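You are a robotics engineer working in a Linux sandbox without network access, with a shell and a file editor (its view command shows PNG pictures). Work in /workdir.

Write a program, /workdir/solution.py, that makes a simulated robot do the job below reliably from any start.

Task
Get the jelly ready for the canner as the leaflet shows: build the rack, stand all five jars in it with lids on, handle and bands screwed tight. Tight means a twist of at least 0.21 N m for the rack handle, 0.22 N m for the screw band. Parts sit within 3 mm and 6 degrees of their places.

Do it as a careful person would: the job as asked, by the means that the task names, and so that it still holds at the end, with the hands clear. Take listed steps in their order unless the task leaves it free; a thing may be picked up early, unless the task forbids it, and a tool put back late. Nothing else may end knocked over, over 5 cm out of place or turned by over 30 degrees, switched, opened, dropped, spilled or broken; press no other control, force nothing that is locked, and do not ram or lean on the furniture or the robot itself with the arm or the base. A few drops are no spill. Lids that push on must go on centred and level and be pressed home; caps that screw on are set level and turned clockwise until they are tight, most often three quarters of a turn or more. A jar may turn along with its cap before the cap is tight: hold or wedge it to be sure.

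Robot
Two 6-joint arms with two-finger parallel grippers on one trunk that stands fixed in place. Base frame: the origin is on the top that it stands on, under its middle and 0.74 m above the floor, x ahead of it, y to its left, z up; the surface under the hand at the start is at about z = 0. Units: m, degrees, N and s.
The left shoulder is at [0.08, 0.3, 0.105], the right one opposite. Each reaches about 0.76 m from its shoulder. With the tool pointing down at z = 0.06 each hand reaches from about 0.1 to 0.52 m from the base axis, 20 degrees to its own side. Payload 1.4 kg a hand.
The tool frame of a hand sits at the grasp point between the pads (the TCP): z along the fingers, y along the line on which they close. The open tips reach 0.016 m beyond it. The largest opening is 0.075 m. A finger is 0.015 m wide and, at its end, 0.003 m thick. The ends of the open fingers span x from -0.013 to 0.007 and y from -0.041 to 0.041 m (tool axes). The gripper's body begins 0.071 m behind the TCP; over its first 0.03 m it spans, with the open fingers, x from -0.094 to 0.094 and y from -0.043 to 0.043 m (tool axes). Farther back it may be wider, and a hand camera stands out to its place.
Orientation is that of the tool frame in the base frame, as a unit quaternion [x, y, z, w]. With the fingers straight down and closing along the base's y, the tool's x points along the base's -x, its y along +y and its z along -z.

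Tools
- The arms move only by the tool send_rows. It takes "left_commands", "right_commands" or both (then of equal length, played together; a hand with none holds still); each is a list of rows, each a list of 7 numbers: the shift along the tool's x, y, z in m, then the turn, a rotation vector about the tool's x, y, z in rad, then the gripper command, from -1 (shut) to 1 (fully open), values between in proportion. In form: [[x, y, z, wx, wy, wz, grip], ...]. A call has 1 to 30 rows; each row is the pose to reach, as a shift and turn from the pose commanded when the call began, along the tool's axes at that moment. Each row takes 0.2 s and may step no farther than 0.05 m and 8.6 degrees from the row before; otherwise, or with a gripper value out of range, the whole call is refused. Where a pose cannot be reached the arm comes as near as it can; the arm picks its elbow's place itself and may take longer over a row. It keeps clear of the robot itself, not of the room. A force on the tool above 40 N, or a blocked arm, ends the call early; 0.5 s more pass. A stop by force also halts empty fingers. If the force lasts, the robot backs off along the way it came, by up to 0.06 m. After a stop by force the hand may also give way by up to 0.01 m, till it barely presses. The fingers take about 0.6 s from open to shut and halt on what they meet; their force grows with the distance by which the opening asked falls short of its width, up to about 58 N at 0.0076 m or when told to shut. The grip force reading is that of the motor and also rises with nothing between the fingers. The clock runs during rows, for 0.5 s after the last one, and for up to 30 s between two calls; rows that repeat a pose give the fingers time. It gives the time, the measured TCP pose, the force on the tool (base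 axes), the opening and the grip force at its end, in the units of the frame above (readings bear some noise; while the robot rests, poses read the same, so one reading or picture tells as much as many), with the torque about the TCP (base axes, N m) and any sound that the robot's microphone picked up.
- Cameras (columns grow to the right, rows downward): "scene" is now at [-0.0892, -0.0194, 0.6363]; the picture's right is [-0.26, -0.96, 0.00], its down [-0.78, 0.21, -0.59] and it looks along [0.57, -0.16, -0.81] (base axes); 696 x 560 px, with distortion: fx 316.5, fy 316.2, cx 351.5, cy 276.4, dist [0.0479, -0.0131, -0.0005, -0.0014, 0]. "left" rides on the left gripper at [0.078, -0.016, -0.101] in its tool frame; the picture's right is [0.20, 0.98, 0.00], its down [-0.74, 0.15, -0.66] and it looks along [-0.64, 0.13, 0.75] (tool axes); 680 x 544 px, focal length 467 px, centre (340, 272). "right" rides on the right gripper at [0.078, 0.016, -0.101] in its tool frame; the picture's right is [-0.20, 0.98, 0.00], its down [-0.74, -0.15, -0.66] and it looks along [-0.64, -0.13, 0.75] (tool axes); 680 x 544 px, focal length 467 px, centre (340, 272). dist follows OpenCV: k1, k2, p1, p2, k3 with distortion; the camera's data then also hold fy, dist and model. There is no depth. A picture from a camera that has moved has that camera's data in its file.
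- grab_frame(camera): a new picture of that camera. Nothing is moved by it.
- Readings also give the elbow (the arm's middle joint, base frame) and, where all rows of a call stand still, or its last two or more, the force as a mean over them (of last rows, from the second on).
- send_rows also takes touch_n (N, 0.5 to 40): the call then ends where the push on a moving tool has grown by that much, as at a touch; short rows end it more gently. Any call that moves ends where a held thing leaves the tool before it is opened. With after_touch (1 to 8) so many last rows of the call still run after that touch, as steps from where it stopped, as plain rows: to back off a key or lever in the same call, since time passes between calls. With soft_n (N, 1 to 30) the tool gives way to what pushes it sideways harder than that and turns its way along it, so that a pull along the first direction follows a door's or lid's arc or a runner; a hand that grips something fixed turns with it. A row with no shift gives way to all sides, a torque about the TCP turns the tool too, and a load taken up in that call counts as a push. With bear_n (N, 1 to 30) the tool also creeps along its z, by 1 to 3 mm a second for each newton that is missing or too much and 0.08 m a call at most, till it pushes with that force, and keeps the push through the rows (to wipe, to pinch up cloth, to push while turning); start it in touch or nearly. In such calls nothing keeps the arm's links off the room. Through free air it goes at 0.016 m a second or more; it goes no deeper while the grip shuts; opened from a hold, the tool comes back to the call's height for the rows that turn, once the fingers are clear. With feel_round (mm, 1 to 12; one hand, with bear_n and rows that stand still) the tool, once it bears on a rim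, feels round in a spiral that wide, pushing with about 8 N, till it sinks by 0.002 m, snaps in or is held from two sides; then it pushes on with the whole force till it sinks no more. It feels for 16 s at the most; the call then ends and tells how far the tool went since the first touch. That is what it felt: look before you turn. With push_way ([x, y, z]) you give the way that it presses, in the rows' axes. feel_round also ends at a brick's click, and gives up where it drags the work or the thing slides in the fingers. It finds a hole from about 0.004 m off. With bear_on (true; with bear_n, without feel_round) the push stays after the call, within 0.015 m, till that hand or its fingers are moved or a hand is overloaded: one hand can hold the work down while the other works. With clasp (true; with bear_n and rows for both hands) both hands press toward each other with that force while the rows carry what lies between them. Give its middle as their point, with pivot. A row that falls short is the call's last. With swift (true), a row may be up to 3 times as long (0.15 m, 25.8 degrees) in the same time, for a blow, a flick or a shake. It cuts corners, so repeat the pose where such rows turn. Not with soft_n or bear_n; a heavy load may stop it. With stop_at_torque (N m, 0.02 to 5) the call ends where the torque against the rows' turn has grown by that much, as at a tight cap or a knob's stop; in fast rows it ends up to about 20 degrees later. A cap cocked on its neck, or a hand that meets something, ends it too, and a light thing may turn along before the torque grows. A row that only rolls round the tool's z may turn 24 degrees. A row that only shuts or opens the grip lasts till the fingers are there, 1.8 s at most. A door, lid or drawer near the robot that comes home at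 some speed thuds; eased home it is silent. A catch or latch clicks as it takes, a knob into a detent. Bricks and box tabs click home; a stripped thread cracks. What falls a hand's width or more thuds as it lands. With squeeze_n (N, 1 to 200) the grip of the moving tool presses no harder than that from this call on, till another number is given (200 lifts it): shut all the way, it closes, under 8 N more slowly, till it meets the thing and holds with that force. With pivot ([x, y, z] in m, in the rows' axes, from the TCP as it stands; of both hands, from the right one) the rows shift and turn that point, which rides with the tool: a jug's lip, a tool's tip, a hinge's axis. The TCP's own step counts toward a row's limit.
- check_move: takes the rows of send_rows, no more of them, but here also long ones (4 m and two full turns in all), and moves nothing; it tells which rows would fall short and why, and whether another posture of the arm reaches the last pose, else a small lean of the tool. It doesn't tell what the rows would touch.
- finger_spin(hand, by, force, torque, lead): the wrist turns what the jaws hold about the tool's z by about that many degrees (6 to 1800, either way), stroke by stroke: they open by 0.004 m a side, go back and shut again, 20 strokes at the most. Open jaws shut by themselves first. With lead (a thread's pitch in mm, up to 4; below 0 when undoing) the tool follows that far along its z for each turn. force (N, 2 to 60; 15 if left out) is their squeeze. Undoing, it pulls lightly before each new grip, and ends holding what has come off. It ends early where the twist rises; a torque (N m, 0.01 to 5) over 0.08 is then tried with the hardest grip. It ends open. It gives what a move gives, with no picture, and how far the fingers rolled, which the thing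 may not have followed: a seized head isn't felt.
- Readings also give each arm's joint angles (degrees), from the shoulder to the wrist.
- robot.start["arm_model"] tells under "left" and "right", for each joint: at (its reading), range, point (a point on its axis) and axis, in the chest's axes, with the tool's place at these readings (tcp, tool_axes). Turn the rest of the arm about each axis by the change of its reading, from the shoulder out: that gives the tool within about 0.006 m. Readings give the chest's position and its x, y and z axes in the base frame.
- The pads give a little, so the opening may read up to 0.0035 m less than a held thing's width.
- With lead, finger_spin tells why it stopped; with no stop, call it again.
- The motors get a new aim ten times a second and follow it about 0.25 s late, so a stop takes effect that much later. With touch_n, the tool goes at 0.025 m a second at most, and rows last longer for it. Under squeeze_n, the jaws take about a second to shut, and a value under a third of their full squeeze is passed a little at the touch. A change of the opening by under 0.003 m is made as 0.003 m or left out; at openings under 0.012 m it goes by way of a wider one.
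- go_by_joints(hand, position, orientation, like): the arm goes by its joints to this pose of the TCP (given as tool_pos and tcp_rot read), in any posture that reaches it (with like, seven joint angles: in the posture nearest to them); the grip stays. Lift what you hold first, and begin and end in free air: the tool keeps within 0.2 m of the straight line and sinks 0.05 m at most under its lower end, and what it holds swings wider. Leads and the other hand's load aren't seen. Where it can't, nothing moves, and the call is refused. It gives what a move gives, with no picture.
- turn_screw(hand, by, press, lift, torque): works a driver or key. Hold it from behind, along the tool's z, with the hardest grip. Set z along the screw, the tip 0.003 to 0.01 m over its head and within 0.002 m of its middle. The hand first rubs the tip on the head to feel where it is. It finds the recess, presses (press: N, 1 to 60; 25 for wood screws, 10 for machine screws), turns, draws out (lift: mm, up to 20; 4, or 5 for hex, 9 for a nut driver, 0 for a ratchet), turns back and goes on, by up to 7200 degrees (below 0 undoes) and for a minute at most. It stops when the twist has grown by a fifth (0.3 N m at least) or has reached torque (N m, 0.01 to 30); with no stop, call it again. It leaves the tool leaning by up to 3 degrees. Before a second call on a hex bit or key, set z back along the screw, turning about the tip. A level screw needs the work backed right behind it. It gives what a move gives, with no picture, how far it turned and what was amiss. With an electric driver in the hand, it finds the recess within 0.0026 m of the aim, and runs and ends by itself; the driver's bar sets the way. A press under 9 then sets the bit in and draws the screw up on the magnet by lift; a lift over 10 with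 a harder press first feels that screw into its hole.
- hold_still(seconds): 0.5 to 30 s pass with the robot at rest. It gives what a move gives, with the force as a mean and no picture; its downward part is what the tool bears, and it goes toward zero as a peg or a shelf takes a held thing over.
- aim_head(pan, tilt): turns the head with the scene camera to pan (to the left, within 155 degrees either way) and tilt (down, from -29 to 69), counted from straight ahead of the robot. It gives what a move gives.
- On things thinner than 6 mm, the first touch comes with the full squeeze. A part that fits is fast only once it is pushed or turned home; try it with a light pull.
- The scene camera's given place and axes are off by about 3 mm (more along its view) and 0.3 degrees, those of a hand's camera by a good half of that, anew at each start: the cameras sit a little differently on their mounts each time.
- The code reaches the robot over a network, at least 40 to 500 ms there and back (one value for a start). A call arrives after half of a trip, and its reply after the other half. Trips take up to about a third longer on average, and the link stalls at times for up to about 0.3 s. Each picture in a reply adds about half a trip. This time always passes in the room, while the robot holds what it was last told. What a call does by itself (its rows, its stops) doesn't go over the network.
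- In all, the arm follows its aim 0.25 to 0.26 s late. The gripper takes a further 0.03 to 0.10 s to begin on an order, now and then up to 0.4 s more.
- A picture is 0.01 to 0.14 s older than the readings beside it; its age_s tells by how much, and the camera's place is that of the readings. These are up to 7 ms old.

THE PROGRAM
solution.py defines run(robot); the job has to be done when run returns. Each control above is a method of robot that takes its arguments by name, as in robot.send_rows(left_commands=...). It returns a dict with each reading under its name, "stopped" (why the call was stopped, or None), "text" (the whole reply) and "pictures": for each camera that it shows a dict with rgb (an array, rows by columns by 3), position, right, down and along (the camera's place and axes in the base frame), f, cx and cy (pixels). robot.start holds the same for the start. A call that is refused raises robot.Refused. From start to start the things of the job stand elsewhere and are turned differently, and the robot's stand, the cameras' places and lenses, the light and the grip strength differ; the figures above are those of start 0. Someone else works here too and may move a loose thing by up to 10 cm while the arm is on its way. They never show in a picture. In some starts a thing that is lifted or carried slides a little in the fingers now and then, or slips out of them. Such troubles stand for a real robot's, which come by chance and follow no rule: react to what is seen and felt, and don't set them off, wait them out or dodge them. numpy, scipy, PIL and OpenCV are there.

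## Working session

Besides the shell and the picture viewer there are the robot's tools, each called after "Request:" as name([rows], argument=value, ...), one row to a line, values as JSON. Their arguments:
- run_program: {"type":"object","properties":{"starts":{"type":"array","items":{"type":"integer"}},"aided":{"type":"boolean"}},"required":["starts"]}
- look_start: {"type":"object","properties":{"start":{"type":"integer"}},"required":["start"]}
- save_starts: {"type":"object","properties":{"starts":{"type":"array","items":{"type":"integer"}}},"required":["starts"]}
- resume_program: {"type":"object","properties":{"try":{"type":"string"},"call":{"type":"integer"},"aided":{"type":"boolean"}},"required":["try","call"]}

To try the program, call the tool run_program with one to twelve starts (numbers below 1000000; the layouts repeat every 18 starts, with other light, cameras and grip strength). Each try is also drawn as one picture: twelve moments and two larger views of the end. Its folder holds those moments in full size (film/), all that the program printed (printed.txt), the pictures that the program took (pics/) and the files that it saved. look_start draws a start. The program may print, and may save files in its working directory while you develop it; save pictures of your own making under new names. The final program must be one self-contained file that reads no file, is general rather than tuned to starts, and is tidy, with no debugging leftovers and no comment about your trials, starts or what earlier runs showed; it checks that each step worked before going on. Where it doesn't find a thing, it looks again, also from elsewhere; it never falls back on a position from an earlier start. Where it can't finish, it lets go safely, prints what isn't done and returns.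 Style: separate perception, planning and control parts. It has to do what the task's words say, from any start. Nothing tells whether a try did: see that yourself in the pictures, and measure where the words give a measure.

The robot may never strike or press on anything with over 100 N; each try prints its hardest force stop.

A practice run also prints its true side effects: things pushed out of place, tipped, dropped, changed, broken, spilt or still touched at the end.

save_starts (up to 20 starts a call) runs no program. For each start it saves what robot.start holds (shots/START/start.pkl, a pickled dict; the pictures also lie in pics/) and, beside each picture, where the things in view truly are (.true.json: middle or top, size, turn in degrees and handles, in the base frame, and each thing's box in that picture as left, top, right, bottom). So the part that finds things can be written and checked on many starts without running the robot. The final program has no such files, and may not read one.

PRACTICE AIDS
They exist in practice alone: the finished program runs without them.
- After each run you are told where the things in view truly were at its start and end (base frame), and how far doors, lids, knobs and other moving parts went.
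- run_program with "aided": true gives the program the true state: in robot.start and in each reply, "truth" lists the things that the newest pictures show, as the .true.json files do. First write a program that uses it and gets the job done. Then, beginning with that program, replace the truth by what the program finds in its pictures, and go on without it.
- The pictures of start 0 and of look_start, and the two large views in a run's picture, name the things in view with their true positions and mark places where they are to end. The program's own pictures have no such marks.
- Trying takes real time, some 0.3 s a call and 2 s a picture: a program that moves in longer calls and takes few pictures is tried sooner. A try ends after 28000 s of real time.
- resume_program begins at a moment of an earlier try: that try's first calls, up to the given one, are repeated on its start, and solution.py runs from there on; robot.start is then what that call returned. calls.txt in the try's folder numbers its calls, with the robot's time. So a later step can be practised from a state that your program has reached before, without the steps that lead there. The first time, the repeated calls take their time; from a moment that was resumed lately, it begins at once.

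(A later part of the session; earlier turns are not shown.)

```bash
cd /workdir && cat dev/src/24_survey.py | head -90; cat dev/mock.py; cat tmp/sub.py
```

```text
# ---------------------------------------------------------------------------
# Perception: the table as the head camera shows it
# ---------------------------------------------------------------------------

# Log ratios of red and of blue to green, counted from those of the table's wood.
COLOURS = {'wood': (0.02, 0), 'mat': (-0.51, 0.16), 'steel': (-0.29, 0.36), 'jelly': (0.18, 0.3),
           'knob': (0.72, 0.28), 'gold': (-0.14, -0.25), 'cloth': (-0.8, 0.45)}
MAT_TOP = 0.008
MAT_CORNERS = np.array([(-0.15, -0.136, 0), (0.15, -0.136, 0), (0.15, 0.136, 0), (-0.15, 0.136, 0)])
STRIP_CORNERS = np.array([(-0.15, 0.185, 0), (0.17, 0.185, 0), (0.17, 0.4, 0), (-0.15, 0.4, 0)])    # from a mat's middle
LEAFLET_CORNERS = np.array([(0.13, 0.209, 0.22), (0, 0.209, 0.003), (0, -0.209, 0.003), (0.13, -0.209, 0.22)])
MAT = Lines((MAT_CORNERS[k - 1], MAT_CORNERS[k], 40) for k in range(4))
LEAFLET = Lines((LEAFLET_CORNERS[k], LEAFLET_CORNERS[k + 1], 40) for k in range(3))
LEVEL = np.array([0.01, 0.01, 1e-4, 1e-4, 1e-4, 0.04])    # spread of a thing that can only slide and turn


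class Overview:
    """A picture from the head, redrawn as plans of the table: one for each colour and height."""

    CELL = 0.0025
    GRID = np.stack(np.meshgrid(np.arange(-0.04, 0.72, CELL), np.arange(-0.85, 0.85, CELL), [0.0], indexing='ij'),
                    -1)[:, :, 0]

    def __init__(self, view):
        self.view = view
        tones = np.log(cv2.GaussianBlur(view.rgb.astype(np.float32), (0, 0), 0.6) + 4)
        chroma = tones[..., [0, 2]] - tones[..., 1:2]
        pixels = view.project(self.GRID[:240:4, 140:-140:4])
        table = sample(chroma, pixels)[view.shows(pixels)]
        wood = table[(table[:, 0] > 0.15) & (table[:, 1] < -0.15)]
        chroma -= np.median(wood, 0) if len(wood) > 20 else (0.3, -0.42)
        likeness = np.array([np.exp(-np.sum((chroma - c) ** 2, -1) / 0.03) for c in COLOURS.values()], np.float32)
        self.shares = dict(zip(COLOURS, likeness / (likeness.sum(0) + 1e-3)))
        self.shares['red'] = self.shares['jelly'] + self.shares['knob']
        self.pixels = cache(lambda height: view.project(self.GRID + height * UP))

    def plan(self, colour, height, unseen=0.0):
        """How much of a colour shows at each spot of that height."""
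        pixels = self.pixels(round(height, 3))
        return np.where(self.view.shows(pixels), sample(self.shares[colour], pixels), np.float32(unseen))

    def patch(self, colour, height, length, width, ahead=0.0):
        """A colour's mean share in a rectangle round each spot, or round a spot that lies farther ahead."""
        mean = cv2.blur(self.plan(colour, height, unseen=0.4), (round(width / self.CELL), round(length / self.CELL)))
        return np.roll(mean, -round(ahead / self.CELL), 0)

    def peaks(self, score, apart, count):
        """The cells of the highest scores that are not too near each other."""
        size = 2 * round(apart / self.CELL) + 1
        cells = np.argwhere((score == cv2.dilate(score, np.ones((size, size), np.uint8))) & (score > 0.01))
        return [tuple(cell) for cell in cells[np.argsort(-score[tuple(cells.T)])[:count]]]

    def best_fits(self, shape, score, height, count):
        fits = [fit_outline(self.view, shape, [pose(place=self.GRID[cell] + height * UP)], LEVEL, 0.01)
                for cell in self.peaks(score, 0.08, count)]
        return [frame for frame, fit in sorted(fits, key=second, reverse=True) if fit > 0.35]

    def find_mats(self):
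        score = self.patch('mat', MAT_TOP, 0.3, 0.27) - self.patch('mat', MAT_TOP, 0.34, 0.31)
        return self.best_fits(MAT, score * (score > 0.06), MAT_TOP, 2)

    def find_leaflet(self):
        score = (self.patch('steel', 0.017, 0.02, 0.42, 0.01) - self.patch('steel', 0, 0.02, 0.42, -0.01)
                 - 0.6 * self.patch('steel', 0.017, 0.02, 0.48, 0.01))
        score[-20:] = 0
        return self.best_fits(LEAFLET, score, 0, 1)

    def find_plate(self):
        score = self.patch('steel', PLATE_TOP, 0.17, 0.17) - 1.3 * self.patch('steel', PLATE_TOP, 0.27, 0.27)
        return self.best_fits(PLATE, score, 0, 3)[:1]

    def candidates(self, kind, rests, zone, count):
        """Poses within the zone at which a kind's marks show best, each with how well they do."""
        @cache
        def contrast(colour, height, size):
            plan = self.plan(colour, height)
            near, far = (cv2.GaussianBlur(plan, (0, 0), sigma / self.CELL) for sigma in (0.7 * size, 2.5 * size))
            return near - 1.2 * far

        def score(rest):
            by_colour = {}
            for colour, point, size in kind.marks:
                x, y, z = apply(rest, point)
                plan, cells = contrast(colour, round(z + MAT_TOP / 2, 3), size), np.rint(np.divide((x, y), self.CELL))
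                by_colour.setdefault(colour, []).append(np.roll(plan, -cells.astype(int), (0, 1)))
            means = np.maximum([np.mean(plans, 0) for plans in by_colour.values()], 0)
            return means.prod(0) ** (1 / len(means)) * zone

        scores = np.array([score(rest) for rest in rests])
        best = scores.max(0)
"""Control-flow test: an ideal robot, perception stubbed by the planner's own world."""
import sys; __name__='x'; sys.modules['x']=sys.modules['__main__']; exec(open('/workdir/dev/sv1.py').read())
import traceback
def build(st):
    w,d,v=surveyed(st); w.rack=pose(rot(UP*np.radians([t for t in LAY[st] if 'plate' in t['name']][0]['yaw']+90)),w.rack[:3,3]*(1,1,0))
    for kind in (SPACER,BAND,LID):
        for t in LAY[st]:
            if NM[kind.name] in t['name']:
                c=np.array(t['centre']); 
                if kind is SPACER:
                    w.loose=[p for p in w.loose if p.kind is not SPACER]
                    w.loose.append(Part(kind,shifted(pose() if t['tilt']<45 else lying(.013,.01,[t['yaw']+90])[0],c*(1,1,0)+w.ground(c)*UP)))
                elif all(distance(c,p.middle)>.03 for p in w.loose if p.kind is kind) and sum(p.kind is kind for p in w.loose)<5: w.loose.append(Part(kind,pose(place=c*(1,1,0)+w.ground(c,.02)*UP)))
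    for p in w.loose:
        if p.kind is LID: p.frame=pose(place=p.frame[:3,3]*(1,1,0)+.019*UP)
        elif p.upright and abs(w.inside_mat(p.frame[:3,3]))>.03 and p.kind is not SPACER: p.frame=pose(rot(UP*bearing(p.frame[:3,0])),p.frame[:3,3]*(1,1,0)+w.ground(p.frame[:3,3])*UP)
    return w
STAND_TILT*=0; FRICTION*=0; FLEX*=0; BACKLASH*=0; STIFFNESS*=1e6
class Robot:
    class Refused(Exception): pass
    def __init__(s):
        s.q={side:np.radians([0,25,-14.5,-10.3,0,0]) for side in SIDES}; s.t=0; s.start=s.reply(); s.start['head pan, tilt']=(0,50); s.grip={side:1 for side in SIDES}
    def reply(s):
        r={'stopped':None,'t':s.t}
        for side,q in s.q.items():
            T=forward(side,q); a=np.degrees(q*((-1,1,1,1,-1,-1) if side=='left' else 1))+(0,0,90,90,90,0)
            r.update({side+'_joint angles':np.insert(a,2,0),side+'_tool_pos':T[:3,3],side+'_tcp_rot':Rotation.from_matrix(T[:3,:3]).as_quat(),side+'_gripper_width':(getattr(s,'grip',{}).get(side,1)+1)/2*.075 or .04,side+'_wrist_force':(0,0,0),side+'_torque':(0,0,0)})
        return r
    def send_rows(s,left_commands=None,right_commands=None,**k):
        side,rows=('left',left_commands) if left_commands else ('right',right_commands)
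        assert 1<=len(rows)<=30; last=np.eye(4)
        for row in rows:
            F=nudge(np.array(row)); g=gap(last,F); assert np.linalg.norm(g[:3])<=.05 and np.linalg.norm(g[3:])<=np.radians(8.6); last=F
        q=solve_joints(side,forward(side,s.q[side])@last); assert q is not None
        s.q[side]=q; s.grip[side]=rows[-1][6]; s.t+=.2*len(rows)+.9; return s.reply()
    def go_by_joints(s,**k): s.t+=1; return s.reply()
    def aim_head(s,**k): s.t+=1; return s.reply()
class FakeView:
    def hide(s,*a): pass
    eye=np.zeros(3)
S=types.SimpleNamespace(out='',twist=0,rng=None,dropped=[],p=0,slipped=set(),strokes=0,cpu=0)
def note(*words,**kw):
    if words[0]=='HOP':
        v=kw['hop']; S.out+=' %s:%s%d%s(%.0f)'%(words[1][:2],v.side[0]+'s'*v.part.kind.grips.index(v.grip),v.lean,'>' if v.spot.place is not None else '^' if v.spot.frame[2,2]>.7 else '_',v.cost)
    if words[0]=='TURNING': S.out+='[%s%.0f]'%(words[1][0],kw['deg'])
    if words[0]=='LIFT': S.out+='{%s%d}'%(words[1][0],kw['lean'])
    if words[0]=='SETBACK': S.out+=' !!'+words[1]+' @'+'<'.join(f.name for f in traceback.extract_tb(sys.exc_info()[2])[::-1][:4])+'!!'
    if words[0]=='stroke': S.strokes+=1
def look(s): s.link.robot.t+=.8; return FakeView()
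Hand.look=look; Job.head_view=lambda s,*a: FakeView(); Job.find_table=lambda s:None; Job.calibrate=lambda s:None
World.follow_plate=lambda s,v:None
def update(w,v):
    w.loose+=S.dropped; S.dropped=[]
    w.loose+=[g for g in w.ghosts]; w.ghosts=[]
real_update=World.update
def holds(h,grip): return h.side not in S.slipped
Hand.holds=holds
_go=Hand.go
def go(h,*a):
    _go(h,*a)
    if h.cargo and h.side not in S.slipped and S.rng.random()<S.p:
        w=h.world; k=h.cargo.kind; rests=list(k.rests)+list(k.falls); room=Room(w.columns())
        pts=S.job.planner.free_points(room,max(k.hull[0][0],.03),14); pt=pts[S.rng.integers(len(pts))]
        R=rests[S.rng.integers(len(rests))] if k is not LID else k.falls[0]
        S.dropped.append(Part(k,shifted(R,pt))); S.slipped.add(h.side); S.out+=' <drop %s %s>'%(k.name,'up' if R[2,2]>.7 else 'flip' if R[2,2]<-.7 else 'lie')
Hand.go=go
_rec=Job.recover
def recover(j):
    try: _rec(j)
    finally: S.slipped-={s for s in SIDES if j.hands[s].cargo is None}
Job.recover=recover
locate=lambda v,w,p,s:p.frame
locate_in_hand=lambda v,t,c,g:c.frame
locate_rack=lambda v,w,wide=False:w.rack
locate_carried=lambda v,c,f:f
def locate_racked(v,w,shape,frame,place):
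    if shape is BAND.shape and sys._getframe(2).f_code.co_name=='run_down': return shifted(frame,-.0008*UP)
    return frame
def twist_about(h,frame):
    f=sys._getframe(1).f_code.co_name
    if f=='stroke': return .5*(h.world.handle_turn>np.radians(1400) and (HANDLE,0) not in h.world.tight)
    if f=='wring' or f=='<listcomp>': S.twist+=.1; return S.twist
    return 0
Arm.twist_about=twist_about
_route=Mover.route
def route(m,a,b,room):
    t=time.time(); r=_route(m,a,b,room)
    if time.time()-t>8: S.out+='(slow %.0fs)'%(time.time()-t)
    if r: S.len+=sum(span(a,b) for a,b in zip(r,r[1:])); S.legs+=len(r)-1; S.n+=1; S.cpu+=time.time()-t; S.worst=max(S.worst,len(r)-1)
    if r is None:
        S.nr=getattr(S,'nr',0)+1; h=S.job.hands[m.side]
        pickle.dump((m.side,a,b,room.tops,None if room.bodies is None else room.bodies.data,h.grip.width if h.cargo else h.opening,h.cargo and (h.cargo.kind.name,h.cargo.frame)),open(f'/workdir/tmp/nr_{S.st}_{S.nr}.pkl','wb')); S.out+=f'(nr_{S.st}_{S.nr})'
    return r
Mover.route=route
_lower=Arm.lower
def lower(h,point,height,**k):
    f=sys._getframe(1).f_code.co_name
    return _lower(h,point,height+(.008 if f=='set_down' else .008 if h.cargo.kind is HANDLE else .004 if h.cargo.kind is LID else 0),**k)
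Arm.lower=lower
def mock(st,p=0,seed=0):
    robot=Robot(); job=Job(robot); World.update=real_update; w=build(st); World.update=update; job.world.__dict__.update(w.__dict__); S.job=job; S.st=st; S.nr=0; S.len=S.legs=S.n=S.cpu=S.worst=0
    for k in (LID,BAND,JAR):
        while job.world.missing(k): job.world.loose.append(Part(k,shifted(k.rests[0],job.planner.free_points(Room(job.world.columns()),.03,9)[-1])))
    S.out=''; S.rng=np.random.default_rng(seed+st); S.p=p; S.dropped=[]; S.slipped=set(); t=time.time()
    try: job.attempt(job.work); job.finish()
    except Exception: traceback.print_exc()
    print(st,S.out,'| sim %.0f cpu %.0f routes %d legs %d worst %d len %.1f cpu %.0f'%(robot.t,time.time()-t,S.n,S.legs,S.worst,S.len,S.cpu),flush=True)
if len(sys.argv)>2:
    for st in map(int,sys.argv[2:]): mock(st,float(sys.argv[1]))
def sub(f,a,b,n=1):
    p='/workdir/dev/src/'+f.replace('.py','')+'.py' if not f.startswith('/') else f; s=open(p).read(); assert s.count(a)>=1,(f,a); open(p,'w').write(s.replace(a,b) if n==0 else s.replace(a,b,n))
def between(f,a,b,new):
    p='/workdir/dev/src/'+f.replace('.py','')+'.py' if not f.startswith('/') else f; s=open(p).read(); i=s.index(a); j=s.index(b,i+1) if b else len(s); open(p,'w').write(s[:i]+new+s[j:])
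```

```bash
cd /workdir && cat dev/watch.py; cat dev/lib.py; cat dev/n.sh
```

```text
# ---- development only ----
import pickle, time, traceback
np.set_printoptions(precision=2, suppress=True, linewidth=220)
TRUE_NAMES = {'jar': 'jelly', 'sealed jar': 'jelly'}
class Watch:
    log = []; truth = []; t = 0; ncall = 0; npic = 0; job = None; lines = []; t0 = time.time(); marks = []
def _fmt(k, v):
    if k in ('truth', 'truth2'):
        kind, F = v; name = kind if isinstance(kind, str) else TRUE_NAMES.get(kind.name, kind.name)
        c = F[:3, 3] if isinstance(kind, str) else Part(kind, F).middle
        ts = sorted([t for t in Watch.truth if name in t['name']], key=lambda t: distance(t['centre'], c))[:1]
        return ''.join('T[%s %+.0f,%+.0f z%.0f y%d t%d]' % (name[:3], *((np.array(t['centre']) - c)[:2] * 1e3), 1e3 * t['foot_top_z'][0], t['yaw'], t['tilt']) for t in ts)
    if k == 'hop':
        held = inverse(v.tool) @ v.frame
        return '%s grip%d lean%.0f from %s to %s %s cost %.1f q%s' % (v.side, v.part.kind.grips.index(v.grip), np.degrees(np.arctan2(-held[0, 2], -held[2, 2])), _fmt('', v.frame), v.spot.place, _fmt('', v.spot.frame), v.cost, np.degrees(solve_joints(v.side, v.tool)).round().astype(int))
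    if k == 'world':
        return ' '.join('%s%s(%.0f,%.0f)' % (p.kind.name[0], '' if p.upright else '_', *p.middle[:2] * 1e3) for p in v.loose)
    if k == 'trace': return ' < '.join('%s:%d' % (f.name, f.lineno) for f in traceback.extract_tb(__import__('sys').exc_info()[2])[::-1])
    if isinstance(v, np.ndarray) and v.shape == (4, 4): return '(%.0f,%.0f,%.1f t%.0f)' % (*v[:3, 3] * 1e3, np.degrees(np.arccos(np.clip(v[2, 2], -1, 1))))
    if isinstance(v, np.ndarray) and v.shape == (6,) and k in ('moved', 'miss', 'off'): return '%s=(%.1f %.1f %.1f|%.1f %.1f %.1f)' % (k, *v[:3] * 1e3, *np.degrees(v[3:]))
    if isinstance(v, np.ndarray): return '%s=[%s]' % (k, ' '.join(('%.1f' if np.abs(v).max() > 2 else '%.2f') % x for x in v.ravel()))
    return '%s=%.2f' % (k, v) if isinstance(v, float) else '%s=%s' % (k, v)
def note(*words, **kw):
    line = '%5.0f #%d p%d ' % (Watch.t, Watch.ncall, Watch.npic) + ' '.join(words) + ' ' + ' '.join(_fmt(k, v) for k, v in kw.items())
    Watch.lines.append(line)
    if Watch.job:
        with open('notes.txt', 'a') as f: f.write(line + '\n')
def dump_world(w):
    P = lambda p: (p.kind.name, p.frame.copy(), p.sure)
    return dict(mats=w.mats, leaflet=w.leaflet, rack=w.rack, cloth=w.cloth, pucks=list(w.pucks), loose=[P(p) for p in w.loose], ghosts=[P(p) for p in w.ghosts],
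                placed={(k.name, p): f for (k, p), f in w.placed.items()}, tight={(k.name, p) for k, p in w.tight}, sealed=set(w.sealed), upset={k.name for k in w.upset})
class Cap(Exception): pass
class Spy:
    def __init__(s, robot): s._r = robot; s.start = robot.start; s.Refused = robot.Refused
    def __getattr__(s, name):
        f = getattr(s._r, name)
        def g(**kw):
            if Watch.t > 4000 or Watch.job.setbacks > 11: raise Cap()
            r = f(**kw); Watch.ncall += 1; Watch.t = r.get('t', Watch.t)
            if r.get('truth') is not None: Watch.truth = r['truth']
            if r.get('sound'): note('SOUND', str(r['sound']))
            if r.get('pictures'):
                Watch.npic += 1; job = Watch.job
                Watch.log.append(dict(npic=Watch.npic, ncall=Watch.ncall, t=Watch.t, truth=r.get('truth'), pic={c: {k: v for k, v in p.items() if k != 'rgb'} for c, p in r['pictures'].items()}, world=dump_world(job.world),
                    state={side: dict(tool=h.tool, q=h.q, cam=h.tool @ h.model.mount, width=h.width, values=h.model.values, cargo=h.cargo and (h.cargo.kind.name, h.cargo.frame.copy(), h.cargo.kind is SEALED_JAR)) for side, h in job.hands.items()}))
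                if Watch.npic % 20 == 0: pickle.dump(Watch.log, open('log.pkl', 'wb'))
            return r
        return g
def watch(job):
    Watch.job = job; job.link.robot = Spy(job.link.robot)
_run = run
def run(robot):
    try: _run(robot)
    except Cap: print('CAP', Watch.job.world.undone())
    finally:
        pickle.dump(Watch.log, open('log.pkl', 'wb')); print('t=%.0f calls=%d pics=%d real=%.0f cpu=%.0f' % (Watch.t, Watch.ncall, Watch.npic, time.time() - Watch.t0, time.process_time()))
import sys, glob, os, pickle, cv2, numpy as np
np.set_printoptions(precision=3,suppress=True,linewidth=190)
exec(''.join(open(f).read() for f in sorted(glob.glob('/workdir/dev/src/*.py'))))
def load(run):
    run=sorted(glob.glob(f'/workdir/runs/{run}*'))[0]
    log=pickle.load(open(run+'/log.pkl','rb'))
    fs=sorted([f for f in glob.glob(f'{run}/pics/*.png') if not os.path.basename(f).startswith('000_')],key=lambda f:int(os.path.basename(f).split('_')[0]))
    pics=[e for e in log if 'pic' in e]
    fs=fs[len(fs)-len(pics):]
    for e,f in zip(pics,fs):
        e['cam']=list(e['pic'])[0]; e['p']=e['pic'][e['cam']]; e['file']=f
    return log,[None]+pics
def picture(e): return dict(e['p'],rgb=cv2.imread(e['file'])[:,:,::-1].copy())
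def view_of(e):
    v=View(picture(e),e['state'][e['cam']]['cam'] if e['cam']!='scene' and 'state' in e else None)
    return v
def grid(ims,cols,out):
    ims=list(ims)
    while len(ims)%cols: ims.append(np.zeros_like(ims[0]))
    cv2.imwrite(f'/workdir/tmp/{out}.png',np.vstack([np.hstack(ims[i:i+cols]) for i in range(0,len(ims),cols)])[:,:,::-1])
def show(v,items,Z=3,S=110,c=None,asp=.7):
    P=[trace(v,sh,F)[1] for sh,F in items]; c=np.vstack(P).mean(0).round() if c is None else np.array(c)
    im=cv2.warpAffine(v.rgb,np.array([[Z,0,-Z*(c[0]-S)+(Z-1)/2],[0,Z,-Z*(c[1]-S*asp)+(Z-1)/2]],float),(int(2*S*Z),int(2*asp*S*Z)),flags=cv2.INTER_CUBIC)
    for px,col in zip(P,((0,0,255),(0,255,0),(255,0,255),(0,255,255))*9):
        for p in px: cv2.circle(im,tuple(((p-(c-(S,S*asp)))*Z+(Z-1)/2).round().astype(int)),2 if Z>2 else 1,col,-1)
    return im
def hview(e):
    v=view_of(e); st=e['state'][e['cam']]; hide_hand(v,st['tool'],st['width']); return v,st['tool']
def world_of(e):
    w=World(); d=e['world']; K={k.name:k for k in KINDS+(SEALED_JAR,)}
    w.mats,w.leaflet,w.rack,w.cloth,w.pucks=d['mats'],d['leaflet'],d['rack'],d['cloth'],d['pucks']
    w.loose=[Part(K[n],F,s) for n,F,s in d['loose']]; w.ghosts=[Part(K[n],F,s) for n,F,s in d['ghosts']]
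    w.placed={(K[n],p):F for (n,p),F in d['placed'].items()}; w.tight={(K[n],p) for n,p in d['tight']}; w.sealed=d.get('sealed',set()); w.upset={K[n] for n in d.get('upset',())}
    return w
def note(*a,**k): pass
def loose_of(w,kind,near=None):
    ps=[p for p in w.loose if p.kind is kind]
    return ps[0] if near is None else min(ps,key=lambda p:distance(p.middle,near))
def tru(e,name): return [(t['centre'],t['yaw'],t['tilt']) for t in e['truth'] if name in t['name']]
def model_of(e,side):
    st=e['state'][side]; vals=np.r_[st['values'],np.zeros(21)][:21]; vals[6:12]=0
    m=ArmModel(side,inverse(st['tool'])@st['cam'],np.radians([0,25,-14.5,-10.3,0,0]),vals)
    m.stand=st['tool']@inverse(forward(side,st['q']))
    return m
#!/bin/bash
# n.sh run [from to] : notes without routine lines
awk -v a=${2:-0} -v b=${3:-99999} '$1>=a && $1<=b' /workdir/runs/$1*/notes.txt | grep -v -E " (go|survey) " | sed -e 's/  */ /g' | cut -c1-${W:-190}
```

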